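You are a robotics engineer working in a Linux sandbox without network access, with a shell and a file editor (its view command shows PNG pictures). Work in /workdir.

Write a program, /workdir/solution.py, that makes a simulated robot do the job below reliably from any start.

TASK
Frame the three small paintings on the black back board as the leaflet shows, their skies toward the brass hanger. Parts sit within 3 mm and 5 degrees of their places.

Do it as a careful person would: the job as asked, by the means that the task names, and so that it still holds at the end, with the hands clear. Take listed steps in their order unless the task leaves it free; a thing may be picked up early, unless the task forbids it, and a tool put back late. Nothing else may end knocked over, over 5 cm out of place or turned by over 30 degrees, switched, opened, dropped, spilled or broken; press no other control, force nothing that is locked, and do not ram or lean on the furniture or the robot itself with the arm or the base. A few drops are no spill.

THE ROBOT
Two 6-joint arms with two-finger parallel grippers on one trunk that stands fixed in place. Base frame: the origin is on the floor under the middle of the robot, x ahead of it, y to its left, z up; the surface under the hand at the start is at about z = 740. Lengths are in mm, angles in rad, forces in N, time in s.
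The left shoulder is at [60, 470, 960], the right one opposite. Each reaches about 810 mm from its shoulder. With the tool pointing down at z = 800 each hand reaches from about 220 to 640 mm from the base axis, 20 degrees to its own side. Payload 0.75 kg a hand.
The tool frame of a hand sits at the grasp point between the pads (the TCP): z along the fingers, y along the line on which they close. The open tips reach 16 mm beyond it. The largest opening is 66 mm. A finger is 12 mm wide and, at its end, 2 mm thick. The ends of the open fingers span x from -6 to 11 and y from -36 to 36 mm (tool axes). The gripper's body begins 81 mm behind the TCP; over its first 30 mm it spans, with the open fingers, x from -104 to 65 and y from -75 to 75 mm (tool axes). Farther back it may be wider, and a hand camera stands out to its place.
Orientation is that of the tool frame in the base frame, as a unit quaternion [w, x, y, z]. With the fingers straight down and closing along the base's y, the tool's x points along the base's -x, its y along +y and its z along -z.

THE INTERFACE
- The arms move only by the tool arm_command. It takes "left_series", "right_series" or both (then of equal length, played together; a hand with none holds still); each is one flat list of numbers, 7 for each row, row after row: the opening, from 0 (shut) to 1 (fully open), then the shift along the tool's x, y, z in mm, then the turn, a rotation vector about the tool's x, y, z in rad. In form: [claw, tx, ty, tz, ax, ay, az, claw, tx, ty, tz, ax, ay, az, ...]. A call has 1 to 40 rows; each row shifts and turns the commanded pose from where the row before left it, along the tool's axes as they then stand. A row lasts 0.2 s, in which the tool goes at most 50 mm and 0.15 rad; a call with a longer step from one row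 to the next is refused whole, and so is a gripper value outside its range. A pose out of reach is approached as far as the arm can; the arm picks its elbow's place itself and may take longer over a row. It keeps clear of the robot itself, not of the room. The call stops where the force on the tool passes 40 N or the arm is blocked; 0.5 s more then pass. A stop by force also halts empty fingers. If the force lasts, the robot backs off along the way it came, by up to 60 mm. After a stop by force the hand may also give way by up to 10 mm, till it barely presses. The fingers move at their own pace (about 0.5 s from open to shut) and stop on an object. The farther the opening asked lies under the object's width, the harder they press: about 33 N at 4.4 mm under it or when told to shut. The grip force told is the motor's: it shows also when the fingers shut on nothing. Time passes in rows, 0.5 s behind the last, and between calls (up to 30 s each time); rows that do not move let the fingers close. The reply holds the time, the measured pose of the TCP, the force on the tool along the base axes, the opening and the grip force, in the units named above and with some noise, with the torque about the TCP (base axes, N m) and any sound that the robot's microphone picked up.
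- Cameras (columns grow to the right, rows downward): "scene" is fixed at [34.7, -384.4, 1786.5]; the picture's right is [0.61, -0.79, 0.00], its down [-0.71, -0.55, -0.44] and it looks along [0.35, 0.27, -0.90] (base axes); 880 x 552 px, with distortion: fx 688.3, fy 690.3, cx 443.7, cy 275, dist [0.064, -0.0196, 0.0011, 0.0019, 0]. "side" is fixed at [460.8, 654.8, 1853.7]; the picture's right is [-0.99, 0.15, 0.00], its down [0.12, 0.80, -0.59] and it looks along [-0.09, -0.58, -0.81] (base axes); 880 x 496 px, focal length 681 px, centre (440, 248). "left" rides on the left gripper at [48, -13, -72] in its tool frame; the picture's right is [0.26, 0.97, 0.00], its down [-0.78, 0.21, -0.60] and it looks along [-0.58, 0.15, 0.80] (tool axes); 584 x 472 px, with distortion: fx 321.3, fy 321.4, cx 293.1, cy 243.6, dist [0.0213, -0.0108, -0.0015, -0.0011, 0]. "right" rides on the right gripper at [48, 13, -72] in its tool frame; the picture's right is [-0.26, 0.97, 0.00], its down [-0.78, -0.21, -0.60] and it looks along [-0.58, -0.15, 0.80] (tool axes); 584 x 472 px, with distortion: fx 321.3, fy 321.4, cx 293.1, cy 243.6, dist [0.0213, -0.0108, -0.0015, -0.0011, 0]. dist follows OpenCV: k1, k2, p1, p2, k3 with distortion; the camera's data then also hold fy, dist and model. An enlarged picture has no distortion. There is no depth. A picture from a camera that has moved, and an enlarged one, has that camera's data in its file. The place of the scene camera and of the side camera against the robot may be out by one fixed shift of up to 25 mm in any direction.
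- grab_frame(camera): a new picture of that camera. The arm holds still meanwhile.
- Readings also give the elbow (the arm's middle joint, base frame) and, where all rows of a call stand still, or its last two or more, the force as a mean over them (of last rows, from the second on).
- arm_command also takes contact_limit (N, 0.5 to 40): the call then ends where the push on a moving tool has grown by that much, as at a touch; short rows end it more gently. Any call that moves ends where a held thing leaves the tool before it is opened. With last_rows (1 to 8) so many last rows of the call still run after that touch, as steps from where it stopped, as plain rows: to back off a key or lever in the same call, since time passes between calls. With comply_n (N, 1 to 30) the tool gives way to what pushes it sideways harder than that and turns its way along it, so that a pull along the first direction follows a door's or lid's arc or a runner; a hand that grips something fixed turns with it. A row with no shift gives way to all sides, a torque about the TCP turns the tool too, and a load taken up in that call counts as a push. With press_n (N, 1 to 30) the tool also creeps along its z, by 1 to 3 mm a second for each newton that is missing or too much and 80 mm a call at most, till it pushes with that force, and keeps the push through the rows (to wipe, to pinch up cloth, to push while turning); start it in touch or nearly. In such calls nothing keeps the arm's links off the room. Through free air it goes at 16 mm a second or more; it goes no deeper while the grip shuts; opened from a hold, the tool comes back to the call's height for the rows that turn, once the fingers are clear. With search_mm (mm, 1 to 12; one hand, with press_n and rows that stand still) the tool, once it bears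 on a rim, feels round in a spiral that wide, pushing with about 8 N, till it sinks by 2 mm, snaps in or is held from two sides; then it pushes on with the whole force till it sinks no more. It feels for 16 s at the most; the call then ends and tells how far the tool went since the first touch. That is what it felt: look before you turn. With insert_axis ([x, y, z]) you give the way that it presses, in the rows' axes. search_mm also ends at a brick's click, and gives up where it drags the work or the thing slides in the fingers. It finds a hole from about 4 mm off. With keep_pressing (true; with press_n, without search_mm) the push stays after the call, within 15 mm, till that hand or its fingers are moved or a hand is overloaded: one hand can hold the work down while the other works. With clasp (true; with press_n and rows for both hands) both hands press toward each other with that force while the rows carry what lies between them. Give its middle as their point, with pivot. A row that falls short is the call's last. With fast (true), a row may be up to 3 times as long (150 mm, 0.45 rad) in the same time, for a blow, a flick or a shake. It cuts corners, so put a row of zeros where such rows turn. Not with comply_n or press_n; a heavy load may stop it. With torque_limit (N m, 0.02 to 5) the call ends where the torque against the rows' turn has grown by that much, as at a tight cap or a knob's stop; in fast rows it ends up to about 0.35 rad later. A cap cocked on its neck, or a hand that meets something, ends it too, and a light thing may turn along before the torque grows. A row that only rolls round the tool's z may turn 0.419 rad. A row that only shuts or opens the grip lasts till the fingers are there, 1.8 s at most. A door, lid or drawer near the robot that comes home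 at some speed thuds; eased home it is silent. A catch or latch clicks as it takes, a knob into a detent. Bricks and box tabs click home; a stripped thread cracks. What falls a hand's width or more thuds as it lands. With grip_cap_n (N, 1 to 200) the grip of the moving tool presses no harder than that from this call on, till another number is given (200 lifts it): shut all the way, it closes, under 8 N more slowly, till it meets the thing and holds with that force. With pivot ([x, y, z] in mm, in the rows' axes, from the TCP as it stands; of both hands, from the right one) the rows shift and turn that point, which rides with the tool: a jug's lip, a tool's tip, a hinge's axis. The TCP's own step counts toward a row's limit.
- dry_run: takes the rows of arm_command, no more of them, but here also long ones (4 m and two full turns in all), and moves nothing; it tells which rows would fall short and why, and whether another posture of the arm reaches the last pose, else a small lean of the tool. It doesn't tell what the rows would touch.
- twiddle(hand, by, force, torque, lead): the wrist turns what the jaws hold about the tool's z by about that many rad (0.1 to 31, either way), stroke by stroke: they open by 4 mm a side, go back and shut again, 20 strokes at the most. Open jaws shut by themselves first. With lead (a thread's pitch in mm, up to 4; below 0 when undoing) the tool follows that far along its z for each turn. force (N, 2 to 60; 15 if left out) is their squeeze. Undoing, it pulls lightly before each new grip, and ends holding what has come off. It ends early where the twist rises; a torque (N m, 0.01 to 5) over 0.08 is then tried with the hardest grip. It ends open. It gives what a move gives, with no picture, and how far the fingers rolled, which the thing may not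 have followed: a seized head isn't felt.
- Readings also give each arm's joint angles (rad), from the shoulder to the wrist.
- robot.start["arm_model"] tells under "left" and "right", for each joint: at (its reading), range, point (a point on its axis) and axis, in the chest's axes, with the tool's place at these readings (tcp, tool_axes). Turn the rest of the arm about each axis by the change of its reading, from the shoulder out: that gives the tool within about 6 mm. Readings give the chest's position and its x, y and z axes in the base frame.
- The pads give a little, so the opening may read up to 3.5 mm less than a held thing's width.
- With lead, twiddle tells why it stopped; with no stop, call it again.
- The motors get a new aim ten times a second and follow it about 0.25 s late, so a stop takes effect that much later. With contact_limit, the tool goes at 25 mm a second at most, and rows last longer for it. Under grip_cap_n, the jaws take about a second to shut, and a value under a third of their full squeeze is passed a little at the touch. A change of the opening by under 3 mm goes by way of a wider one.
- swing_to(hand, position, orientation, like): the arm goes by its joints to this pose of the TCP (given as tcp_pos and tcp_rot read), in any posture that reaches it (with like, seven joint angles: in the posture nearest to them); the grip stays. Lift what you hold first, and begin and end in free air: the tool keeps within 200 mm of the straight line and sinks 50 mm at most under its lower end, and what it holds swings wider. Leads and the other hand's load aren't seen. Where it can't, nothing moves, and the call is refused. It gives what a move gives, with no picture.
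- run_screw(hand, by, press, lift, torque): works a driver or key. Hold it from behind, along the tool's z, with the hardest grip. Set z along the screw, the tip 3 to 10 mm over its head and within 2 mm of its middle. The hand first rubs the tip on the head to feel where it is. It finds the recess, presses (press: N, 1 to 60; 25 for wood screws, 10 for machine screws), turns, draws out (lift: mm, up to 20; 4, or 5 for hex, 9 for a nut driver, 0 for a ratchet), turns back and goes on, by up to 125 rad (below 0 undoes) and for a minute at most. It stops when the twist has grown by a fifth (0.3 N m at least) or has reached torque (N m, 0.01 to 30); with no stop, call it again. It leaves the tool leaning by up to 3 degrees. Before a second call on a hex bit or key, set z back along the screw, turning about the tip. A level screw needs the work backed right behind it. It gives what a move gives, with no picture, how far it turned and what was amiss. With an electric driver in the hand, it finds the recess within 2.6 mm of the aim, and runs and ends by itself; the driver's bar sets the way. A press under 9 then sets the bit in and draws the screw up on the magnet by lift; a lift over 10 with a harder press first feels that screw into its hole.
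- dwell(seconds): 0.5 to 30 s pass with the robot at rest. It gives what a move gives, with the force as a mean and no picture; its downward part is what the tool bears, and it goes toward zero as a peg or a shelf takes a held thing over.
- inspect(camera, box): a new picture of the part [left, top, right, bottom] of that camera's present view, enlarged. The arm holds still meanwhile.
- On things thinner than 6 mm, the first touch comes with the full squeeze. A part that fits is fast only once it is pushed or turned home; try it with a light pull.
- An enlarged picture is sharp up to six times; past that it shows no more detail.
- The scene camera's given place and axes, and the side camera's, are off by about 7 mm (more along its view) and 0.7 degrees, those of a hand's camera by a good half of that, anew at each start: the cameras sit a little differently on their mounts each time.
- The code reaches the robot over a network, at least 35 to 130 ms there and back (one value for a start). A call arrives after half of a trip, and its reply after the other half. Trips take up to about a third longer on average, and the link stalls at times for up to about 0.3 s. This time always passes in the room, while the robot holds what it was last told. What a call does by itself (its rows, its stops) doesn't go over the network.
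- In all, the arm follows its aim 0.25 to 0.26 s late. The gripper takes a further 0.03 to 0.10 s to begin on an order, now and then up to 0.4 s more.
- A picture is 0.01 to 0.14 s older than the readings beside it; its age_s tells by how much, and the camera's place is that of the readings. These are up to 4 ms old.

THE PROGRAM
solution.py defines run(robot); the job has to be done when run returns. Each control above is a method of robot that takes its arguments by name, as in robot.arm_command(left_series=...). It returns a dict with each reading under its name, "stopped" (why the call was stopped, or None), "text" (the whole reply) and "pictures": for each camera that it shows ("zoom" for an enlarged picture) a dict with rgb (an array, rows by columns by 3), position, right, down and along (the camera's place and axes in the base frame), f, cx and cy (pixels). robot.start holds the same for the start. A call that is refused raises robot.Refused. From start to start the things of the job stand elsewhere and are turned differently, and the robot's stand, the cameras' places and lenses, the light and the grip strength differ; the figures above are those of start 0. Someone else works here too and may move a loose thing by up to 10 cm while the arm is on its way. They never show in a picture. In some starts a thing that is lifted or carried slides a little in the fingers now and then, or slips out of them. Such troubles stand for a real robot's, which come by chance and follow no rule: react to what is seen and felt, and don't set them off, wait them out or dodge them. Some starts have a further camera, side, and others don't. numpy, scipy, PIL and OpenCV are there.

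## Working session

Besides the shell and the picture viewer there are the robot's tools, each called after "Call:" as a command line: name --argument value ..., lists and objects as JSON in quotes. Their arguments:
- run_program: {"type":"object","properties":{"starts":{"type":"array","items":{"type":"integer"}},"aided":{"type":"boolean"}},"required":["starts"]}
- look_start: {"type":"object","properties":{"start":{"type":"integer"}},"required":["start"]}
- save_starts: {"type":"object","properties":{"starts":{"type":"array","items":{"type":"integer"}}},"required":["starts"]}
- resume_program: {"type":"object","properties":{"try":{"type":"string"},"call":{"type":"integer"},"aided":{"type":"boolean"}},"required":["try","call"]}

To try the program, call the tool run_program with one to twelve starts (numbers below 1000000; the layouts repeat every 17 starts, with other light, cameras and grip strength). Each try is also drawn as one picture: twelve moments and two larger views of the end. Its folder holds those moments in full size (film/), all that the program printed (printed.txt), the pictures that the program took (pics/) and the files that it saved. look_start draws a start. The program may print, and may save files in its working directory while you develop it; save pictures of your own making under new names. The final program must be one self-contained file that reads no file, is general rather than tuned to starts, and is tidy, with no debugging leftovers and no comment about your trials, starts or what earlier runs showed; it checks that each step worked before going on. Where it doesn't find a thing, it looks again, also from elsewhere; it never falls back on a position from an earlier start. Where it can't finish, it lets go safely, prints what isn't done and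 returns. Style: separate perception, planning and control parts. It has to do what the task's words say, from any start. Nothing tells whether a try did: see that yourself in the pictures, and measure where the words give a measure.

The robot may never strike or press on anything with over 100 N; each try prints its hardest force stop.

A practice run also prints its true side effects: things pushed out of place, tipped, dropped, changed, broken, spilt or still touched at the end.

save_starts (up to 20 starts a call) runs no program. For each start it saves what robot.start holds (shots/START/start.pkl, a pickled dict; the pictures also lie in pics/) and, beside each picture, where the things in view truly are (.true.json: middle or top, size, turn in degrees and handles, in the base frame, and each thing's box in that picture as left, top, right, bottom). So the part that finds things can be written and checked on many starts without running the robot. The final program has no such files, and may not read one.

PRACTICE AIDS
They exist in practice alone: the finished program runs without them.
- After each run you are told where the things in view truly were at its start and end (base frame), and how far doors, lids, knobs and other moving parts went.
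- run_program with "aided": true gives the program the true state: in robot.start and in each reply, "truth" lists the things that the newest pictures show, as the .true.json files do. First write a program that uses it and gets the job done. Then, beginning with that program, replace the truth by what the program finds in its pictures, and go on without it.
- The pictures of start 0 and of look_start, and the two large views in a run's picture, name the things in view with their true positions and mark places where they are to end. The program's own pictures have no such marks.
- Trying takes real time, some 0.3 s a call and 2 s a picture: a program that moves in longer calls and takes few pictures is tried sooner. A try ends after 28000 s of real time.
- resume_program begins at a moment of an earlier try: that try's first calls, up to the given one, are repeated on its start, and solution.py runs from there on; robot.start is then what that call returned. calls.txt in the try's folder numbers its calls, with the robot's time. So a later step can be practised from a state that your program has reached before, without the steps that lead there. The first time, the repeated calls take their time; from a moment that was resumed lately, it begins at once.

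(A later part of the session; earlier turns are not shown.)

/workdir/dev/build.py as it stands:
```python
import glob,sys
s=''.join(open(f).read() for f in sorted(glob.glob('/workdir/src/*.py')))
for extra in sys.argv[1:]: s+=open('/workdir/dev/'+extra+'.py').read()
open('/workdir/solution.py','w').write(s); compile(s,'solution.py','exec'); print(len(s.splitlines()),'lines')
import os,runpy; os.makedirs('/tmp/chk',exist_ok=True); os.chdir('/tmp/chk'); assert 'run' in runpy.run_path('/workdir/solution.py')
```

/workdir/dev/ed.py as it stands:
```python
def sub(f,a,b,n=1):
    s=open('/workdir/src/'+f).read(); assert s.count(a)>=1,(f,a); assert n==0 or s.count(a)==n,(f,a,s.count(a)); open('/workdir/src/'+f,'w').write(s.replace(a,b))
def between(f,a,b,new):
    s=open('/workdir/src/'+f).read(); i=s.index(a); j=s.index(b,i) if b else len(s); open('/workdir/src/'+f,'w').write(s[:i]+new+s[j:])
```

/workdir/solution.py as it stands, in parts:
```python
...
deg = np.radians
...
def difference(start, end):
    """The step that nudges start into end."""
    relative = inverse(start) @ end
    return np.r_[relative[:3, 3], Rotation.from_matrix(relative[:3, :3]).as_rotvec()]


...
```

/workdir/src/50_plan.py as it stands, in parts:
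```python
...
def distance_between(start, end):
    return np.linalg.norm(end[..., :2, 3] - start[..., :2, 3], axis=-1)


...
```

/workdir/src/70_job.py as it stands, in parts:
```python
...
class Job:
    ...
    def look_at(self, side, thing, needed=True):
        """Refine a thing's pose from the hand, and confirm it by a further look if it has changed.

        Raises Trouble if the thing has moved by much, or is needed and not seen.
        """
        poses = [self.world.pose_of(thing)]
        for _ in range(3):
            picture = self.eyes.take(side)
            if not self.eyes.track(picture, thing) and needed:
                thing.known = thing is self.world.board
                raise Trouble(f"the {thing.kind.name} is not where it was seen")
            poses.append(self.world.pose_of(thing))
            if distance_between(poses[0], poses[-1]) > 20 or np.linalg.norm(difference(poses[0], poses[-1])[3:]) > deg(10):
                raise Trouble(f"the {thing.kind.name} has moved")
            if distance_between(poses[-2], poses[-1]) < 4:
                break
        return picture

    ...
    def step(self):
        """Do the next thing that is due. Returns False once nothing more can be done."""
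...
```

```bash
cd /workdir/dev && PYTHONPATH=. python3 - <<'EOF'
from ed import *
sub('70_job.py', '''            if distance_between(poses[0], poses[-1]) > 20 or np.linalg.norm(difference(poses[0], poses[-1])[3:]) > deg(10):
''', '''            step = difference(poses[0], poses[-1])
            if np.linalg.norm(step[:3]) > 20 or np.linalg.norm(step[3:]) > deg(10):
''')
EOF
cd /workdir; python3 dev/build.py; awk 'length>120' solution.py; grep -n -i "debug\|trial\|start [0-9]\|truth\|pickle\|open(\|TODO\|print(" solution.py; cp solution.py dev/final_v3.py; cat src/50_plan.py
```

```text
2204 lines
2183:            print(f"Setback: {trouble}.")
2200:        print("Not done, these parts are not in place: " + ", ".join(missing) if missing else "The triptych is framed.")


# ======================================================================================================
# Planning
# ======================================================================================================

REACH, SMOOTH_REACH = 594.0, 576.0
PLATFORM_FRONT, PLATFORM_TOP = 178.0, 822.0
FINGERS_DOWN = np.diag([-1.0, 1, -1])
FINGER_END = np.array([(-2.4, 0, FINGER_TIP), (7.6, 0, FINGER_TIP)])
FINGER_FLANK = ((-10, 10, 6), (2, 10, 6), (14, 10, 6), (2, 14, -6))
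FINGER_EDGE = ((-6, 3, 13), (11, 3, 13))
HAND_OUTLINE = np.array([(x, sign * y, z) for sign in (1, -1) for x, y, z in (
    (-108, 26, -81), (-108, 26, -130), (-35, 72, -81), (35, 72, -81), (68, 34, -60), (0, 50, -200))], float)
FINGER_OUTLINE = np.array([(x, sign * y, z) for sign in (1, -1) for x, y, z in (
    (-22, 57, -45), (22, 57, -45), (2, 36, FINGER_TIP))])
TIPPING_ANGLE = deg(54)
TRANSFER_COST = 3.0
DEAD_END = 3 * TRANSFER_COST


class Grasps:
    """Ways to take a thing across its width: tool poses in the thing's frame, and what each one costs."""

    def __init__(self, width, centres, offsets, tip_height, leans=(0, 10, 18, 25, 31)):
        self.width, self.tip_height = width, tip_height
        tools, costs = [], []
        signed = sorted({sign * lean for lean in leans for sign in (1, -1)})
        for centre, offset, lean, flip in itertools.product(centres, offsets, deg(signed), (0, np.pi)):
            turn = rot("z", flip) @ FINGERS_DOWN @ rot("y", lean)
            middle = turn @ (2.6, 0, 9.0)
            tools.append(centre @ pose((offset - middle[0], 0, tip_height - (FINGER_END @ turn[2]).min()), turn))
            costs.append(2.0 * (lean / deg(30)) ** 2 + 0.4 * abs(lean) / deg(30) + 0.8 * (offset / max(offsets)) ** 2)
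        self.tools, self.costs = np.array(tools), np.array(costs)


GRASPS = {kind: Grasps(54, [np.eye(4)], (-22, -11, 0, 11, 22), 4.5) for kind in PAINTINGS}
GRASPS[LONG] = Grasps(22, [np.eye(4)], (-44, -22, 0, 22, 44), 4.5, (0, 10, 18, 25))
GRASPS[SHORT] = Grasps(22, [np.eye(4)], (-30, -15, 0, 15, 30), 4.5, (0, 10, 18, 25))
GRASPS.update({kind: Grasps(2 * kind.half[1], [np.eye(4)], (-30, -15, 0, 15, 30), 10, (0, 10, 18, 25))
               for kind in LONG.rolled + SHORT.rolled})
GRASPS[BOARD] = Grasps(39.3, [place for _, place in STEPS[0]], (-24, 0, 24), 0.5, (0, 12, 22, 30))


def outline_of(kind, spacing=24.0):
    """Points around a kind's foot."""
    corners = corners_of(kind)
    sides = [np.linspace(a, b, int(np.ceil(np.linalg.norm(b - a) / spacing)), endpoint=False)
             for a, b in zip(corners, np.roll(corners, -1, 0))]
    if kind is BOARD:
        sides.append([(-14, kind.bounds[1], 0), (14, kind.bounds[1], 0)])
    return np.concatenate(sides)


def gap_between(kind, poses, other_kind, other_pose):
    """The distance between the feet of a kind at many poses and another at one pose; zero if they overlap."""
    relative = inverse(other_pose) @ poses
    return np.minimum(box_distance(apply(relative, outline_of(kind)), other_kind.half).min(-1),
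                      box_distance(apply(inverse(relative), outline_of(other_kind)), kind.half).min(-1))


def distance_between(start, end):
    return np.linalg.norm(end[..., :2, 3] - start[..., :2, 3], axis=-1)


def turn_between(start, end):
    return wrap(yaw_of(end) - yaw_of(start))


def blend(start, end, share):
    """Level poses part of the way from start to end."""
    place = start[..., :3, 3] + share * (end[..., :3, 3] - start[..., :3, 3])
    return pose(place, rot("z", yaw_of(start) + share * turn_between(start, end)))


def tipped(kind, share):
    """A kind's pose in its own frame when it is tipped over its +y edge by a share of the full angle."""
    edge = (0, kind.half[1], 0)
    return pose(edge, rot("x", -share * TIPPING_ANGLE)) @ inverse(pose(edge))


def within_reach(side, tool, reach=REACH - 6):
    """The pose, drawn level toward the shoulder as far as the arm needs."""
    wrist = wrist_of(side, tool)
    excess = 1 - np.sqrt(reach ** 2 - wrist[2] ** 2) / np.hypot(*wrist[:2])
    return pose(-max(excess, 0) * wrist * (1, 1, 0)) @ tool


def clear_of_platform(points, margin):
    """Whether sets of points lie wholly before or above the platform on which the arms stand."""
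    return ((points[..., 0] > PLATFORM_FRONT + 6 + margin) | (points[..., 2] > PLATFORM_TOP + 8)).all(-1)


def nearer_side(at):
    return "left" if at[1, 3] > 0 else "right"


def facing_away(side, point, lean, turn=0.0):
    """The axes of a tool at a point, with its camera toward the shoulder; a negative lean points it outward."""
    away = np.arctan2(*(np.asarray(point)[:2] - SHOULDER[side][:2])[::-1])
    return rot("z", away + turn) @ FINGERS_DOWN @ rot("y", lean)


def gaze(side, point, distance, lean=0.0, turn=0.0):
    """A tool pose from which the hand's camera sees a point of the table."""
    axes = facing_away(side, point, lean, turn)
    sight = CAMERA_MOUNT[side][:3, 3] + distance * rot("y", -deg(20))[:, 2]
    return within_reach(side, pose((point[0], point[1], TABLE) - axes @ sight, axes), 570)


def eased(count):
    return (1 - np.cos(np.pi * np.arange(1, count + 1) / count)) / 2


def path_between(side, start, end, pace=22.0):
    """Tool poses from start to end, with the wrist on a straight line and the hand turning about the vertical."""
    turn = turn_between(*(tool @ pose(rotation=FINGERS_DOWN) for tool in (start, end)))
    wrists = [wrist_of(side, tool) + SHOULDER[side] for tool in (start, end)]
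    length, paths = np.linalg.norm(wrists[1] - wrists[0]), []
    for angle in (turn, turn - np.copysign(2 * np.pi, turn)):
        rest = Rotation.from_matrix((rot("z", angle) @ start[:3, :3]).T @ end[:3, :3]).as_rotvec()
        shares = eased(int(np.ceil(max(length / pace, np.hypot(angle, np.linalg.norm(rest)) / 0.07, 1.5))))
        turns = rot("z", shares * angle) @ start[:3, :3] @ Rotation.from_rotvec(shares[:, None] * rest).as_matrix()
        paths.append(pose(wrists[0] + shares[:, None] * (wrists[1] - wrists[0]) + HAND * turns[:, :, 2], turns))
    return min(paths, key=lambda path: np.abs(np.diff(joints_for(side, np.r_[start[None], path])[:, 5])).max())


class Move:
    """With one hand and one grasp, bring a thing to a place on the board, or to a spot to lie or be tipped over.

    The grasp is the tool's pose in the thing's frame, and the width is what the fingers close on.
    A width of zero means that the shut fingers press on the thing and draw it along.
    """

    def __init__(self, cost, thing, side, grasp, width, place=None, spot=None, tip=False):
        self.cost, self.thing, self.side, self.grasp, self.width = cost, thing, side, grasp, width
        self.place, self.spot, self.tip = place, spot, tip


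def best_grasp(cost, thing, costs, **goal):
    """The move with the cheapest of the costs, which are given for each hand and grasp."""
    grasps, (side, index) = GRASPS[thing.kind], np.unravel_index(costs.argmin(), costs.shape)
    return Move(cost, thing, SIDES[side], grasps.tools[index], grasps.width, **goal)


def cheapest(moves):
    return min((move for move in moves if move and np.isfinite(move.cost)), key=lambda move: move.cost, default=None)


class Planner:
    """Chooses where the board is to lie, and which hand brings each part there in what way."""

    def __init__(self, world, table):
        self.world, self.table = world, table
        self.failures, self.blocked = [], []

    # ----- what a pose costs -----

    def crowding(self, points):
        """How far sets of points reach into unknown things or into the room left around the robot's platform."""
        platform = np.minimum(PLATFORM_FRONT + 8 - points[..., 0], PLATFORM_TOP + 30 - points[..., 2])
        return np.maximum(platform, self.table.intrusion(points)).max(-1)

    def strain(self, side, tools, margin=0.0, fine=False):
        """The cost of having the tool at these poses; inf where it can't be, with a margin for errors.

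        Fine work is dear with a nearly straight arm, since its small steps are jerky.
        """
        stretch = np.linalg.norm(wrist_of(side, tools), axis=-1) + margin
        cost = np.full(stretch.shape, np.inf)
        near = (stretch < REACH) & (stretch > 230)
        hand, joints = apply(tools[near], HAND_OUTLINE), joints_for(side, tools[near])
        crowding = self.crowding(hand)
        usable = (np.abs(joints[:, 3:] - (0, 1.2, 0)) < (1.3, 0.9, 2.85 - margin / 100)).all(1) & (crowding < 25)
        usable &= clear_of_platform(hand, margin) & clear_of_platform(apply(tools[near], FINGER_OUTLINE), margin)
        cost[near] = np.where(usable, (np.maximum(stretch[near] - 555, 0) / 36) ** 2 + crowding / 5, np.inf)
        return cost + fine * (np.maximum(stretch - SMOOTH_REACH, 0) / 6) ** 2

    def strains(self, kind, poses, margin=0.0, fine=False):
        """The strain for each pose of a thing, each hand and each grasp."""
        tools = poses[..., None, :, :] @ GRASPS[kind].tools
        return np.stack([self.strain(side, tools, margin, fine) for side in SIDES], -2)

    @staticmethod
    def unwinding(kind, starts, ends):
        """For each pose, hand and grasp, inf if the wrist would meet its stop between a thing's start and end."""
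        rolls = [np.stack([joints_for(side, poses[..., None, :, :] @ GRASPS[kind].tools)[..., 5] for side in SIDES], -2)
                 for poses in (starts, ends)]
        return np.where(np.abs(rolls[1] - rolls[0]) > np.pi, np.inf, 0)

    @staticmethod
    def grasp_distances(kind, grasp):
        relative = inverse(grasp) @ GRASPS[kind].tools
        return np.linalg.norm(relative[:, :3, 3], axis=1) + 60 * Rotation.from_matrix(relative[:, :3, :3]).magnitude()

    def grasp_costs(self, thing):
        """What each hand and grasp costs on a thing; those that have failed, and their like, are dearer."""
        costs = np.tile(GRASPS[thing.kind].costs, (len(SIDES), 1))
        for move in self.failures:
            if move.thing is thing:
                costs[SIDES.index(move.side)] += 0.8 * np.exp(-self.grasp_distances(thing.kind, move.grasp) / 25)
        return costs

    def opening_around(self, thing, width):
        """The opening around a thing: narrower on the board, where other parts stand close by."""
        on_board = self.world.pose_of(thing)[2, 3] > TABLE + 5
        return min(width + (10 if on_board and width < 30 else 16), FULL_OPENING)

    def squeezed_in(self, thing, tools):
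        """Grasps shifted aside or up so that the open fingers get down between the neighbours, and what that costs.

        A finger's slanted flank just pushes a neighbour away, but its end would come to rest on it.
        """
        if thing is self.world.board:
            return tools, np.zeros(len(tools))
        grasps = GRASPS[thing.kind]
        half = self.opening_around(thing, grasps.width) / 2
        shifts = np.array([(0, share * (half - grasps.width / 2 - 3), z)
                           for z in (0, SLAB + 1.5 - grasps.tip_height) for share in (0, 0.5, -0.5, 1, -1)])
        shifted, costs = pose(shifts)[:, None] @ tools, np.abs(shifts[:, None]) @ (0, 0.15, 0.35)
        for outline, weight in ((FINGER_FLANK, 0.8), (FINGER_EDGE, 1.6)):
            points = apply(self.world.pose_of(thing) @ shifted,
                           [(x, sign * (half + y), z) for sign in (1, -1) for x, y, z in outline])
            costs = costs + weight * np.clip(self.world.heights(points, thing) - points[..., 2], 0, 3).max(-1)
        return shifted[costs.argmin(0), np.arange(len(tools))], costs.min(0)

    def pick_costs(self, thing):
        """The cost of taking a thing where it lies, for each hand and grasp. A held thing keeps its grasp."""
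        world, grasps = self.world, GRASPS[thing.kind]
        if thing.holder:
            cost = np.full((len(SIDES), len(grasps.costs)), np.inf)
            grasp = self.grasp_distances(thing.kind, inverse(world.in_hand(thing))).argmin()
            cost[SIDES.index(thing.holder), grasp] = 0
            return cost
        cost = self.grasp_costs(thing) + self.strains(thing.kind, world.pose_of(thing))
        return cost + self.squeezed_in(thing, grasps.tools)[1]

    def view_of(self, side, point):
        """A tool pose from which a hand sees a point of the table with its surroundings, or None."""
        views = np.array([gaze(side, point, 330, lean) for lean in (-0.2, 0.1, 0.4)])
        return next(iter(views[self.strain(side, views) < np.inf]), None)

    def slanted_views(self, point):
        """Hands and tool poses from which a point of the table is seen at a slant, from up to four sides."""
        views = [(side, gaze(side, point, 300, -0.35, turn)) for side in SIDES for turn in (-1, 1)]
        return [(side, view) for side, view in views if self.strain(side, view[None])[0] < np.inf]

    def route(self, side, start, end, load=np.zeros((0, 3))):
        """Tool poses from start to end; the hand turns where it and its load (points in its frame) have room."""
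        wrists = [wrist_of(side, tool) + SHOULDER[side] for tool in (start, end)]
        routes = [path_between(side, start, end)]
        for x, share in itertools.product((300, 360, 420, 480), (0, 0.5, 1)):
            y = (1 - share) * wrists[0][1] + share * wrists[1][1]
            stops = [within_reach(side, pose((x - wrist[0], y - wrist[1], 0)) @ tool)
                     for tool, wrist in zip((start, end), wrists)]
            routes.append(np.concatenate([path_between(side, a, b) for a, b in zip([start] + stops, stops + [end])]))
        points = np.r_[HAND_OUTLINE, load]
        points = np.concatenate([points + shift for shift in ((12, 12, 0), (12, -12, 0), (-12, 12, 0), (-12, -12, 0))])
        return min(routes, key=lambda path: len(path) + 5 * self.crowding(apply(path, points)).max()
                   + 1000 * max(np.abs(joints_for(side, path)[:, 5]).max() - 2.9, 0))

    # ----- the table and the board -----

    def neighbours(self, thing):
        return [other for other in self.world.things if other is not thing and other.loose]

    def open_places(self):
        """For each of the leaflet's steps, the kinds and places that are still empty."""
        steps = [[(kind, place) for kind, place in step if not any(place is part.place for part in self.world.seated)]
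                 for step in STEPS]
        return [step for step in steps if step]

    def places_for(self, kind):
        return [place for step in self.open_places() for wanted, place in step if wanted is kind]

    def spots(self, kind, spacing, turns):
        """Level poses at which a kind lies wholly on the free table."""
        x, y, yaw = np.meshgrid(np.arange(240, 640, spacing), np.arange(-560, 400, spacing),
                                np.arange(turns) * 2 * np.pi / turns)
        poses = flat_pose(x.ravel(), y.ravel(), TABLE, yaw.ravel())
        return poses[self.table.room(apply(poses, outline_of(kind))).min(-1) > (10 if kind is BOARD else 22)]

    def meets(self, thing, ends, other):
        """Whether a thing, slid to each of these poses, would run into another one or end close to it."""
        start, at = self.world.pose_of(thing), self.world.pose_of(other)
        gaps = [gap_between(thing.kind, blend(start, ends, share), other.kind, at) for share in np.linspace(0.2, 1, 5)]
        return (np.min(gaps, 0) < 8) | (gaps[-1] < 16)

    def handover_cost(self, kind, boards):
        """For each pose of the board, the cost of the best spot beside it that both hands reach."""
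        spots = self.spots(kind, 25, 16)
        spots = spots[(np.abs(spots[:, 1, 3]) < 200) & (yaw_of(spots) > -0.1) & (yaw_of(spots) < 3)]
        costs = (self.strains(kind, spots, 6) + GRASPS[kind].costs).min(-1).sum(-1)
        best = np.full(len(boards), np.inf)
        for index in np.argsort(costs)[:min(np.isfinite(costs).sum(), 400)]:
            unsettled = np.flatnonzero(np.isinf(best))
            best[unsettled[gap_between(BOARD, boards[unsettled], kind, spots[index]) > 30]] = costs[index]
        return best

    def fetch_cost(self, part, put, handover):
        """The cost of bringing a part to a place, in one go or by way of the table, for each pose of the board."""
        pick = self.pick_costs(part)
        first = pick.min(-1)
        if np.isinf(first.min()):
            first[SIDES.index(nearer_side(self.world.pose_of(part)))] = TRANSFER_COST
        first = np.minimum(first, first.min() + handover[:, None])
        relayed = TRANSFER_COST + 1 + (first + (put + GRASPS[part.kind].costs).min(-1)).min(-1)
        return np.minimum((pick + put).min((-1, -2)), relayed)

    def job_cost(self, boards, margin):
        """For each pose of the board, the cost of bringing all missing parts."""
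        total = np.zeros(len(boards))
        for kind in filter(self.places_for, (*PAINTINGS, LONG, SHORT)):
            puts = [self.strains(kind, boards @ place, margin, fine=True) for place in self.places_for(kind)]
            handover = np.minimum(self.handover_cost(kind, boards), 4 * TRANSFER_COST)
            parts = [part for part in self.world.parts if part.kind is kind and part.place is None]
            total += np.min([sum(self.fetch_cost(part, put, handover) if part.known else put.min((-1, -2))
                                 for part, put in zip(order, puts)) for order in itertools.permutations(parts)], 0)
        return total

    def board_move(self, forced=False):
        """The drag that makes the rest of the job cheapest; None if the board lies well enough and none is forced."""
        world, board = self.world, self.world.board
        start, ends = world.pose_of(board), self.spots(BOARD, 20, 24)
        ends = ends[(distance_between(start, ends) < 260) & (np.abs(turn_between(start, ends)) < deg(100))]
        drags = self.strains(BOARD, start) + self.grasp_costs(board) + self.strains(BOARD, ends, 4)
        drags += self.strains(BOARD, blend(start, ends, 0.5)) / 9 + self.unwinding(BOARD, start, ends)
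        cost = TRANSFER_COST + 0.6 * drags.min((-1, -2))
        cost += distance_between(start, ends) / 150 + np.abs(turn_between(start, ends)) / deg(90)
        for part in self.neighbours(board):
            cost += (TRANSFER_COST + 1) * self.meets(board, ends, part)
        usable = np.flatnonzero((cost < 18) & (distance_between(start, ends) > 15))
        if len(usable) == 0:
            return None
        cost = cost[usable] + self.job_cost(ends[usable], 8)
        if not cost.min() < (np.inf if forced else self.job_cost(start[None], 0)[0]):
            return None
        best = usable[cost.argmin()]
        move = best_grasp(cost.min(), board, drags[best], spot=ends[best])
        for part in world.seated:
            if part.kind in PAINTINGS and abs(part.place[0, 3] - move.grasp[0, 3]) < 1:
                move.grasp, move.width = raised(move.grasp, 4), GRASPS[part.kind].width
        return move

    # ----- the parts -----

    def is_free(self, part, kind, spots, board):
        """Whether a kind at each spot keeps clear of a part's neighbours, and of the board on its way to a pose."""
        world = self.world
        taken = [(other.kind, world.pose_of(other)) for other in self.neighbours(part)] + self.blocked
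        taken += [(BOARD, blend(world.pose_of(world.board), board, share)) for share in (0.33, 0.67, 1)]
        return np.min([gap_between(kind, spots, *other) for other in taken], 0) > 24

    def tipping_costs(self, part):
        """Spots for tipping a rolled moulding over, and what that costs there with each hand and grasp.

        The slanted hand needs a strip of free table beside the moulding, about as long as a short one.
        """
        kind, board, spots = part.kind, self.world.pose_of(self.world.board), self.spots(part.kind, 25, 16)
        for strip, shift in ((kind, 0), (SHORT, 40), (SHORT, 80), (SHORT, 125)):
            beside = spots @ pose((0, shift, 0))
            on_table = self.table.room(apply(beside, outline_of(strip))).min(-1) > 20
            spots = spots[on_table & self.is_free(part, strip, beside, board)]
        tilted = spots @ tipped(kind, 1)
        stages = (spots, spots @ tipped(kind, 0.5), tilted, raised(tilted @ pose((0, 0, 50)), 70))
        leaning = np.abs(GRASPS[kind].tools[:, 2, 0]) > np.sin(deg(11))
        costs = sum(self.strains(kind, stage, 10) for stage in stages) + self.unwinding(kind, spots, tilted)
        return spots, costs + np.where(leaning, np.inf, 0)

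    def roll_back(self, part):
        """The move that tips a rolled moulding a quarter turn toward upright."""
        spots, costs = self.tipping_costs(part)
        return self.nearest(part, spots, self.pick_costs(part) + costs, TRANSFER_COST, tip=True)

    def lay_aside(self, part, board, dead_end=np.inf):
        """The move to a free spot from which the part can best go on: to its place on a board at this pose, or
        to be tipped over. A spot from which it can't in one move costs as much more as the dead end says.
        """
        kind, spots = part.kind, self.spots(part.kind, 25, 16)
        spots = spots[self.is_free(part, kind, spots, board)]
        there = self.strains(kind, spots, 6)
        if kind is kind.upright:
            put = np.min([self.strains(kind, board @ place, fine=True) for place in self.places_for(kind)], 0)
        else:
            put = self.tipping_costs(part)[1].min(0, initial=np.inf)
        onward = (there + GRASPS[kind].costs + np.minimum(put, dead_end)).min((-1, -2), keepdims=True)
        return self.nearest(part, spots, self.pick_costs(part) + there + onward, 2 * TRANSFER_COST)

    def nearest(self, part, spots, costs, base, tip=False):
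        """The cheapest move to a spot, given the costs for each spot, hand and grasp; a short way is preferred."""
        at = self.world.pose_of(part)
        cost = costs.min((-1, -2)) + distance_between(at, spots) / 500 + np.abs(turn_between(at, spots)) / 8
        if cost.min(initial=np.inf) < np.inf:
            return best_grasp(base + cost.min(), part, costs[cost.argmin()], spot=spots[cost.argmin()], tip=tip)
        return None

    def pull(self, part):
        """The move that draws a part, which can't be taken where it lies, toward a shoulder or off the platform.

        The hand leans the way it goes. The fingers press near the part's leading end, so that it follows them,
        and well behind its leading side, so that it does not tip. One pull may not be enough.
        """
        at, half = self.world.pose_of(part), part.kind.half
        side = nearer_side(at)
        inward = np.arctan2(*(SHOULDER[side] - at[:3, 3])[1::-1])
        heading, roll = (0.0, 0.0) if at[0, 3] < PLATFORM_FRONT + 150 else (inward, np.pi)
        way = rot("z", heading - yaw_of(at))[:2, 0]
        touch = apply(at, (*np.clip(way * (90, half[1] - 17), -0.45 * half, 0.45 * half), part.kind.height))
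        for lean in deg(np.arange(15, 43, 2.5)):
            axes = rot("z", heading) @ FINGERS_DOWN @ rot("y", lean) @ rot("z", roll)
            tool = pose(touch - axes @ FINGER_END[(FINGER_END @ axes[2]).argmin()], axes)
            if self.strain(side, tool[None], 12)[0] < 2:
                break
        else:
            return None
        lengths, veers = (grid.ravel() for grid in np.meshgrid(np.arange(30, 171, 20), deg(np.arange(-60, 61, 15))))
        shifts = pose(lengths[:, None] * rot("z", heading + veers)[..., 0])
        ends = shifts @ flattened(at, TABLE)
        cost = (self.strains(part.kind, ends, 20) + GRASPS[part.kind].costs).min((-1, -2))
        cost = np.minimum(cost, 2 * DEAD_END - lengths * np.cos(veers) / 20)
        cost += self.strain(side, shifts @ tool) + np.abs(lengths - 70) / 100
        cost += np.maximum(15 - self.table.room(apply(ends, outline_of(part.kind))).min(-1), 0)
        for other in self.neighbours(part):
            cost += 4 * self.meets(part, ends, other)
        best = cost.argmin()
        return cheapest([Move(3 * TRANSFER_COST + cost[best], part, side, inverse(at) @ tool, 0, spot=ends[best])])

    def part_move(self, parts):
        """The cheapest move of one of these parts toward a place of the leaflet's present step, or None."""
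        world = self.world
        board, moves = world.pose_of(world.board), []
        for part, (kind, place) in itertools.product(parts, self.open_places()[0]):
            if part.kind is kind:
                direct = TRANSFER_COST + self.pick_costs(part) + self.strains(kind, board @ place, fine=True)
                direct -= TRANSFER_COST * (world.misfit(part, place) < 40)
                moves.append(best_grasp(direct.min(), part, direct, place=place))
        if all(move.cost > 2 * TRANSFER_COST for move in moves):
            for part in parts:
                moves.append(self.lay_aside(part, board) if self.pick_costs(part).min() < np.inf else self.pull(part))
        return cheapest(moves)

    def leaflet_move(self):
        """The next move of the leaflet's present step; it may be one that brings the board to a better pose."""
        world = self.world
        due = [part for part in world.parts if part.loose and part.kind in dict(self.open_places()[0])]
        if not due:
            return None
        move = None if world.seated else self.board_move()
        move = move or self.part_move(due)
        if not move and any(self.pick_costs(part).min() < np.inf for part in due):
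            move = self.board_move(forced=True)
        if move and move.thing is world.board:
            in_the_way = [part for part in self.neighbours(world.board) if self.meets(world.board, move.spot, part)]
            return next(filter(None, (self.lay_aside(part, move.spot, DEAD_END) for part in in_the_way)), move)
        return move

    def options(self):
        """Moves, or None in their stead, by urgency. Parts that have fallen come first, from the top down."""
        world = self.world
        for part in sorted(filter(world.perched, world.parts), key=lambda part: -world.pose_of(part)[2, 3]):
            yield self.part_move([part]) or self.lay_aside(part, world.pose_of(world.board), DEAD_END)
        rolled = [part for part in world.parts if part.loose and part.kind is not part.kind.upright]
        yield from map(self.roll_back, rolled)
        yield self.leaflet_move()
        yield self.part_move(rolled)

    def next_move(self):
        """What to do next, or None if nothing helps."""
        return next(filter(None, self.options()), None)
```

Call:
run_program --starts '[130,131,132,133,134,135,136,137,138,139,140,141]' --aided false

```text
start 130: the program ran to its end; ended at 948 s after 554 calls; force stops 0; side effects: none; picture: runs/045_start130/film.png
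truly, at the start (base frame, mm): back board middle [503.0, -124.0, 750.0], turned 15.0 degrees; forest painting middle [416.0, 248.0, 749.0], turned 99.0 degrees; lake painting middle [460.0, 140.0, 749.0], turned 171.0 degrees; field painting middle [569.0, 90.0, 749.0], turned 120.0 degrees; long frame moulding middle [309.0, -44.0, 751.0], turned -96.0 degrees; long frame moulding middle [458.0, -573.0, 751.0], turned -33.0 degrees; short frame moulding middle [454.0, -314.0, 751.0], turned 175.0 degrees; short frame moulding middle [466.0, -444.0, 751.0], turned -14.0 degrees
truly, at the end (base frame, mm): back board middle [479.0, -156.0, 750.0], turned -11.0 degrees; forest painting middle [408.0, -155.0, 760.0], turned -11.0 degrees; lake painting middle [477.0, -168.0, 760.0], turned -11.0 degrees; field painting middle [546.0, -181.0, 760.0], turned -11.0 degrees; long frame moulding middle [491.0, -97.0, 762.0], turned 169.0 degrees; long frame moulding middle [463.0, -240.0, 762.0], turned -11.0 degrees; short frame moulding middle [597.0, -191.0, 762.0], turned 79.0 degrees; short frame moulding middle [357.0, -146.0, 762.0], turned -101.0 degrees; grooved ledge middle [385.0, -815.0, 748.0], turned -88.0 degrees; square collar middle [475.0, -750.0, 753.0], turned -97.0 degrees
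The triptych is framed.

start 131: the program ran to its end; ended at 792 s after 500 calls; force stops 0; side effects: none; picture: runs/045_start131/film.png
truly, at the start (base frame, mm): back board middle [466.0, 15.0, 750.0], turned 5.0 degrees; forest painting middle [608.0, 204.0, 749.0], turned 105.0 degrees; lake painting middle [407.0, 195.0, 749.0], turned 77.0 degrees; field painting middle [519.0, 321.0, 749.0], turned -151.0 degrees; long frame moulding middle [277.0, -11.0, 751.0], turned -89.0 degrees; long frame moulding middle [489.0, -388.0, 751.0], turned -10.0 degrees; short frame moulding middle [317.0, -274.0, 751.0], turned 89.0 degrees; short frame moulding middle [446.0, -177.0, 751.0], turned 27.0 degrees
truly, at the end (base frame, mm): back board middle [433.0, 2.0, 750.0], turned 43.0 degrees; forest painting middle [391.0, -55.0, 760.0], turned 43.0 degrees; lake painting middle [442.0, -7.0, 760.0], turned 43.0 degrees; field painting middle [493.0, 41.0, 760.0], turned 43.0 degrees; long frame moulding middle [492.0, -60.0, 762.0], turned 43.0 degrees; long frame moulding middle [392.0, 46.0, 762.0], turned -137.0 degrees; short frame moulding middle [352.0, -90.0, 762.0], turned -47.0 degrees; short frame moulding middle [531.0, 76.0, 762.0], turned 133.0 degrees; grooved ledge middle [335.0, -715.0, 748.0], turned -88.0 degrees; square collar middle [425.0, -650.0, 753.0], turned -97.0 degrees; square collar middle [425.0, -715.0, 753.0], turned -83.0 degrees; easel post middle [525.0, -675.0, 851.0], turned -90.0 degrees; easel post middle [525.0, -745.0, 851.0], turned -90.0 degrees
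The triptych is framed.

start 132: the program ran to its end; ended at 817 s after 504 calls; force stops 0; side effects: none; picture: runs/045_start132/film.png
truly, at the start (base frame, mm): back board middle [521.0, -22.0, 750.0], turned -178.0 degrees; forest painting middle [588.0, 179.0, 749.0], turned -2.0 degrees; lake painting middle [421.0, 163.0, 749.0], turned -95.0 degrees; field painting middle [486.0, 288.0, 749.0], turned -168.0 degrees; long frame moulding middle [316.0, -95.0, 751.0], turned 104.0 degrees; long frame moulding middle [439.0, -288.0, 751.0], turned -2.0 degrees; short frame moulding middle [483.0, -199.0, 751.0], turned -177.0 degrees; short frame moulding middle [430.0, -347.0, 751.0], turned 2.0 degrees
truly, at the end (base frame, mm): back board middle [394.0, 93.0, 750.0], turned 106.0 degrees; forest painting middle [426.0, 30.0, 760.0], turned 106.0 degrees; lake painting middle [406.0, 97.0, 760.0], turned 107.0 degrees; field painting middle [386.0, 164.0, 760.0], turned 107.0 degrees; long frame moulding middle [476.0, 118.0, 762.0], turned 106.0 degrees; long frame moulding middle [336.0, 76.0, 762.0], turned -73.0 degrees; short frame moulding middle [441.0, -20.0, 762.0], turned 16.0 degrees; short frame moulding middle [372.0, 214.0, 762.0], turned -164.0 degrees; grooved ledge middle [385.0, -715.0, 748.0], turned -88.0 degrees; square collar middle [475.0, -650.0, 753.0], turned -97.0 degrees; square collar middle [475.0, -715.0, 753.0], turned -83.0 degrees
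The triptych is framed.

start 133: the program ran to its end; ended at 1325 s after 775 calls; force stops 0; side effects: none; picture: runs/045_start133/film.png
truly, at the start (base frame, mm): back board middle [578.0, -18.0, 750.0], turned -8.0 degrees; forest painting middle [676.0, 188.0, 749.0], turned -24.0 degrees; lake painting middle [549.0, 214.0, 749.0], turned 99.0 degrees; field painting middle [716.0, 349.0, 749.0], turned 22.0 degrees; long frame moulding middle [365.0, -70.0, 751.0], turned -99.0 degrees; long frame moulding middle [480.0, -419.0, 751.0], turned -176.0 degrees; short frame moulding middle [591.0, -231.0, 751.0], turned 30.0 degrees; short frame moulding middle [473.0, -353.0, 751.0], turned 179.0 degrees
truly, at the end (base frame, mm): back board middle [456.0, -146.0, 750.0], turned 1.0 degrees; forest painting middle [386.0, -160.0, 760.0], turned 1.0 degrees; lake painting middle [457.0, -159.0, 760.0], turned 0.0 degrees; field painting middle [526.0, -158.0, 760.0], turned 1.0 degrees; long frame moulding middle [457.0, -232.0, 762.0], turned 1.0 degrees; long frame moulding middle [456.0, -86.0, 762.0], turned -179.0 degrees; short frame moulding middle [578.0, -157.0, 762.0], turned 91.0 degrees; short frame moulding middle [334.0, -161.0, 762.0], turned -89.0 degrees; grooved ledge middle [435.0, -715.0, 748.0], turned -88.0 degrees
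Setback: the right arm was stopped: stopped in row 3 (right hand): the held thing left the tool; the commanded pose is now the measured one.
Setback: the short moulding is not where it was seen.
Setback: the right arm was stopped: stopped in row 4 (right hand): the held thing left the tool; the commanded pose is now the measured one.
Setback: the right arm was stopped: stopped in row 3 (right hand): the held thing left the tool; the commanded pose is now the measured one.
The triptych is framed.

start 134: the program ran to its end; ended at 896 s after 526 calls; force stops 0; side effects: none; picture: runs/045_start134/film.png
truly, at the start (base frame, mm): back board middle [492.0, -37.0, 750.0], turned -75.0 degrees; forest painting middle [539.0, 206.0, 749.0], turned 69.0 degrees; lake painting middle [347.0, 246.0, 749.0], turned -77.0 degrees; field painting middle [498.0, 361.0, 749.0], turned -89.0 degrees; long frame moulding middle [313.0, 1.0, 751.0], turned -80.0 degrees; long frame moulding middle [579.0, -453.0, 751.0], turned -112.0 degrees; short frame moulding middle [386.0, -231.0, 751.0], turned 6.0 degrees; short frame moulding middle [413.0, -320.0, 751.0], turned -6.0 degrees
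truly, at the end (base frame, mm): back board middle [420.0, -72.0, 750.0], turned -10.0 degrees; forest painting middle [349.0, -73.0, 760.0], turned -10.0 degrees; lake painting middle [418.0, -85.0, 760.0], turned -10.0 degrees; field painting middle [487.0, -97.0, 760.0], turned -10.0 degrees; long frame moulding middle [405.0, -157.0, 762.0], turned -10.0 degrees; long frame moulding middle [430.0, -13.0, 762.0], turned 170.0 degrees; short frame moulding middle [298.0, -64.0, 762.0], turned -100.0 degrees; short frame moulding middle [538.0, -106.0, 762.0], turned 80.0 degrees; grooved ledge middle [385.0, -715.0, 748.0], turned -88.0 degrees; square collar middle [475.0, -650.0, 753.0], turned -97.0 degrees; square collar middle [475.0, -715.0, 753.0], turned -83.0 degrees
The triptych is framed.

start 135: the program ran to its end; ended at 730 s after 458 calls; force stops 0; side effects: none; picture: runs/045_start135/film.png
truly, at the start (base frame, mm): back board middle [475.0, -87.0, 750.0], turned -75.0 degrees; forest painting middle [336.0, 161.0, 749.0], turned -104.0 degrees; lake painting middle [344.0, 271.0, 749.0], turned -161.0 degrees; field painting middle [505.0, 286.0, 749.0], turned -47.0 degrees; long frame moulding middle [246.0, -67.0, 751.0], turned 89.0 degrees; long frame moulding middle [405.0, -496.0, 751.0], turned 67.0 degrees; short frame moulding middle [466.0, -297.0, 751.0], turned 3.0 degrees; short frame moulding middle [440.0, -342.0, 751.0], turned 0.0 degrees
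truly, at the end (base frame, mm): back board middle [442.0, -7.0, 750.0], turned -120.0 degrees; forest painting middle [466.0, 60.0, 760.0], turned -120.0 degrees; lake painting middle [431.0, 0.0, 760.0], turned -120.0 degrees; field painting middle [396.0, -61.0, 760.0], turned -120.0 degrees; long frame moulding middle [494.0, -37.0, 762.0], turned 60.0 degrees; long frame moulding middle [368.0, 36.0, 762.0], turned -120.0 degrees; short frame moulding middle [370.0, -106.0, 762.0], turned -30.0 degrees; short frame moulding middle [492.0, 105.0, 762.0], turned 150.0 degrees; grooved ledge middle [335.0, -765.0, 748.0], turned -88.0 degrees; square collar middle [425.0, -700.0, 753.0], turned -97.0 degrees; square collar middle [425.0, -765.0, 753.0], turned -83.0 degrees; easel post middle [525.0, -725.0, 851.0], turned -90.0 degrees; easel post middle [525.0, -795.0, 851.0], turned -90.0 degrees
The triptych is framed.

start 136: the program ran to its end; ended at 876 s after 507 calls; force stops 0; side effects: none; picture: runs/045_start136/film.png
truly, at the start (base frame, mm): back board middle [433.0, -134.0, 750.0], turned -70.0 degrees; forest painting middle [433.0, 148.0, 749.0], turned -90.0 degrees; lake painting middle [300.0, 201.0, 749.0], turned 118.0 degrees; field painting middle [579.0, 125.0, 749.0], turned -167.0 degrees; long frame moulding middle [258.0, -86.0, 751.0], turned -94.0 degrees; long frame moulding middle [384.0, -575.0, 751.0], turned 48.0 degrees; short frame moulding middle [495.0, -343.0, 751.0], turned 3.0 degrees; short frame moulding middle [459.0, -397.0, 751.0], turned 4.0 degrees
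truly, at the end (base frame, mm): back board middle [434.0, -134.0, 750.0], turned -70.0 degrees; forest painting middle [398.0, -73.0, 760.0], turned -70.0 degrees; lake painting middle [421.0, -139.0, 760.0], turned -70.0 degrees; field painting middle [445.0, -204.0, 760.0], turned -70.0 degrees; long frame moulding middle [490.0, -114.0, 762.0], turned 110.0 degrees; long frame moulding middle [353.0, -164.0, 762.0], turned -70.0 degrees; short frame moulding middle [380.0, -24.0, 762.0], turned -160.0 degrees; short frame moulding middle [463.0, -253.0, 762.0], turned 20.0 degrees; grooved ledge middle [335.0, -815.0, 748.0], turned -88.0 degrees; square collar middle [425.0, -750.0, 753.0], turned -97.0 degrees; square collar middle [425.0, -815.0, 753.0], turned -83.0 degrees; easel post middle [525.0, -775.0, 851.0], turned -90.0 degrees
The triptych is framed.

start 137: the program ran to its end; ended at 851 s after 515 calls; force stops 0; side effects: none; picture: runs/045_start137/film.png
truly, at the start (base frame, mm): back board middle [498.0, -74.0, 750.0], turned -5.0 degrees; forest painting middle [579.0, 124.0, 749.0], turned -86.0 degrees; lake painting middle [332.0, 124.0, 749.0], turned 72.0 degrees; field painting middle [575.0, 284.0, 749.0], turned 54.0 degrees; long frame moulding middle [298.0, -64.0, 751.0], turned -99.0 degrees; long frame moulding middle [585.0, -449.0, 751.0], turned 2.0 degrees; short frame moulding middle [442.0, -237.0, 751.0], turned 17.0 degrees; short frame moulding middle [368.0, -341.0, 751.0], turned -10.0 degrees
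truly, at the end (base frame, mm): back board middle [401.0, -38.0, 750.0], turned -1.0 degrees; forest painting middle [331.0, -49.0, 760.0], turned -1.0 degrees; lake painting middle [401.0, -51.0, 760.0], turned -1.0 degrees; field painting middle [471.0, -52.0, 760.0], turned -1.0 degrees; long frame moulding middle [402.0, 22.0, 762.0], turned 179.0 degrees; long frame moulding middle [400.0, -124.0, 762.0], turned -1.0 degrees; short frame moulding middle [279.0, -49.0, 762.0], turned -91.0 degrees; short frame moulding middle [523.0, -52.0, 762.0], turned 89.0 degrees; grooved ledge middle [385.0, -765.0, 748.0], turned -88.0 degrees; square collar middle [475.0, -700.0, 753.0], turned -97.0 degrees; square collar middle [475.0, -765.0, 753.0], turned -83.0 degrees
Setback: the right arm was stopped: stopped in row 2 (right hand): the held thing left the tool; the commanded pose is now the measured one.
The triptych is framed.

start 138: the program ran to its end; ended at 879 s after 519 calls; force stops 0; side effects: none; picture: runs/045_start138/film.png
truly, at the start (base frame, mm): back board middle [448.0, -130.0, 750.0], turned -90.0 degrees; forest painting middle [434.0, 77.0, 749.0], turned -90.0 degrees; lake painting middle [282.0, 50.0, 749.0], turned -44.0 degrees; field painting middle [356.0, 188.0, 749.0], turned 23.0 degrees; long frame moulding middle [260.0, -175.0, 751.0], turned -100.0 degrees; long frame moulding middle [403.0, -514.0, 751.0], turned -167.0 degrees; short frame moulding middle [589.0, -121.0, 751.0], turned 101.0 degrees; short frame moulding middle [501.0, -426.0, 751.0], turned -5.0 degrees; leaflet middle [754.0, -213.0, 873.0], turned -95.0 degrees
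truly, at the end (base frame, mm): back board middle [448.0, -130.0, 750.0], turned -90.0 degrees; forest painting middle [435.0, -60.0, 760.0], turned -90.0 degrees; lake painting middle [435.0, -130.0, 760.0], turned -90.0 degrees; field painting middle [435.0, -200.0, 760.0], turned -90.0 degrees; long frame moulding middle [508.0, -130.0, 762.0], turned 90.0 degrees; long frame moulding middle [362.0, -130.0, 762.0], turned -90.0 degrees; short frame moulding middle [435.0, -8.0, 762.0], turned 180.0 degrees; short frame moulding middle [435.0, -252.0, 762.0], turned 0.0 degrees; grooved ledge middle [335.0, -815.0, 748.0], turned -88.0 degrees; square collar middle [425.0, -815.0, 753.0], turned -83.0 degrees
Setback: the short moulding has moved.
The triptych is framed.

start 139: the program ran to its end; ended at 886 s after 571 calls; force stops 0; side effects: none; picture: runs/045_start139/film.png
truly, at the start (base frame, mm): back board middle [517.0, -7.0, 750.0], turned -172.0 degrees; forest painting middle [602.0, 234.0, 749.0], turned 163.0 degrees; lake painting middle [428.0, 234.0, 749.0], turned -52.0 degrees; field painting middle [435.0, 366.0, 749.0], turned -73.0 degrees; long frame moulding middle [289.0, -24.0, 751.0], turned -87.0 degrees; long frame moulding middle [610.0, -404.0, 751.0], turned 118.0 degrees; short frame moulding middle [518.0, -205.0, 751.0], turned -7.0 degrees; short frame moulding middle [405.0, -301.0, 751.0], turned 160.0 degrees
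truly, at the end (base frame, mm): back board middle [481.0, -1.0, 750.0], turned -126.0 degrees; forest painting middle [512.0, 64.0, 760.0], turned -126.0 degrees; lake painting middle [471.0, 7.0, 760.0], turned -126.0 degrees; field painting middle [430.0, -50.0, 760.0], turned -126.0 degrees; long frame moulding middle [412.0, 50.0, 762.0], turned -126.0 degrees; long frame moulding middle [530.0, -36.0, 762.0], turned 54.0 degrees; short frame moulding middle [399.0, -92.0, 762.0], turned -36.0 degrees; short frame moulding middle [543.0, 105.0, 762.0], turned 144.0 degrees; grooved ledge middle [385.0, -715.0, 748.0], turned -88.0 degrees; square collar middle [475.0, -650.0, 753.0], turned -97.0 degrees; square collar middle [475.0, -715.0, 753.0], turned -83.0 degrees; easel post middle [575.0, -675.0, 851.0], turned -90.0 degrees
Setback: the left arm was stopped: stopped in row 1 (left hand): the held thing left the tool; the commanded pose is now the measured one.
Setback: the right arm was stopped: stopped in row 2 (right hand): the held thing left the tool; the commanded pose is now the measured one.
The triptych is framed.

start 140: the program ran to its end; ended at 1004 s after 635 calls; force stops 0; side effects: none; picture: runs/045_start140/film.png
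truly, at the start (base frame, mm): back board middle [531.0, -84.0, 750.0], turned -112.0 degrees; forest painting middle [343.0, 289.0, 749.0], turned 29.0 degrees; lake painting middle [332.0, 185.0, 749.0], turned 91.0 degrees; field painting middle [567.0, 163.0, 749.0], turned 125.0 degrees; long frame moulding middle [349.0, -162.0, 751.0], turned -95.0 degrees; long frame moulding middle [495.0, -470.0, 751.0], turned 139.0 degrees; short frame moulding middle [563.0, -278.0, 751.0], turned 176.0 degrees; short frame moulding middle [505.0, -334.0, 751.0], turned 2.0 degrees
truly, at the end (base frame, mm): back board middle [516.0, -44.0, 750.0], turned -107.0 degrees; forest painting middle [524.0, 27.0, 760.0], turned -107.0 degrees; lake painting middle [503.0, -40.0, 760.0], turned -107.0 degrees; field painting middle [483.0, -107.0, 760.0], turned -107.0 degrees; long frame moulding middle [574.0, -61.0, 762.0], turned 73.0 degrees; long frame moulding middle [434.0, -19.0, 762.0], turned -107.0 degrees; short frame moulding middle [468.0, -157.0, 762.0], turned -17.0 degrees; short frame moulding middle [539.0, 77.0, 762.0], turned 163.0 degrees; grooved ledge middle [385.0, -765.0, 748.0], turned -88.0 degrees; square collar middle [475.0, -700.0, 753.0], turned -97.0 degrees; square collar middle [475.0, -765.0, 753.0], turned -83.0 degrees
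Setback: the left arm was stopped: stopped in row 10 (left hand): the held thing left the tool; the commanded pose is now the measured one.
Setback: the field painting is not where it was seen.
Setback: the right arm was stopped: stopped in row 2 (right hand): the held thing left the tool; the commanded pose is now the measured one.
The triptych is framed.

start 141: the program ran to its end; ended at 992 s after 567 calls; force stops 0; side effects: none; picture: runs/045_start141/film.png
truly, at the start (base frame, mm): back board middle [539.0, -155.0, 750.0], turned 22.0 degrees; forest painting middle [536.0, 91.0, 749.0], turned -61.0 degrees; lake painting middle [528.0, 217.0, 749.0], turned 77.0 degrees; field painting middle [674.0, 256.0, 749.0], turned 96.0 degrees; long frame moulding middle [517.0, 14.0, 751.0], turned -178.0 degrees; long frame moulding middle [580.0, -532.0, 751.0], turned 23.0 degrees; short frame moulding middle [540.0, -329.0, 751.0], turned 4.0 degrees; short frame moulding middle [427.0, -425.0, 751.0], turned -12.0 degrees
truly, at the end (base frame, mm): back board middle [471.0, -197.0, 750.0], turned 1.0 degrees; forest painting middle [401.0, -212.0, 760.0], turned 1.0 degrees; lake painting middle [471.0, -210.0, 760.0], turned 1.0 degrees; field painting middle [541.0, -208.0, 760.0], turned 1.0 degrees; long frame moulding middle [470.0, -137.0, 762.0], turned -179.0 degrees; long frame moulding middle [473.0, -283.0, 762.0], turned 1.0 degrees; short frame moulding middle [349.0, -213.0, 762.0], turned -89.0 degrees; short frame moulding middle [593.0, -207.0, 762.0], turned 91.0 degrees; grooved ledge middle [435.0, -815.0, 748.0], turned -88.0 degrees
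Setback: the back board is not where it was seen.
The triptych is framed.
```

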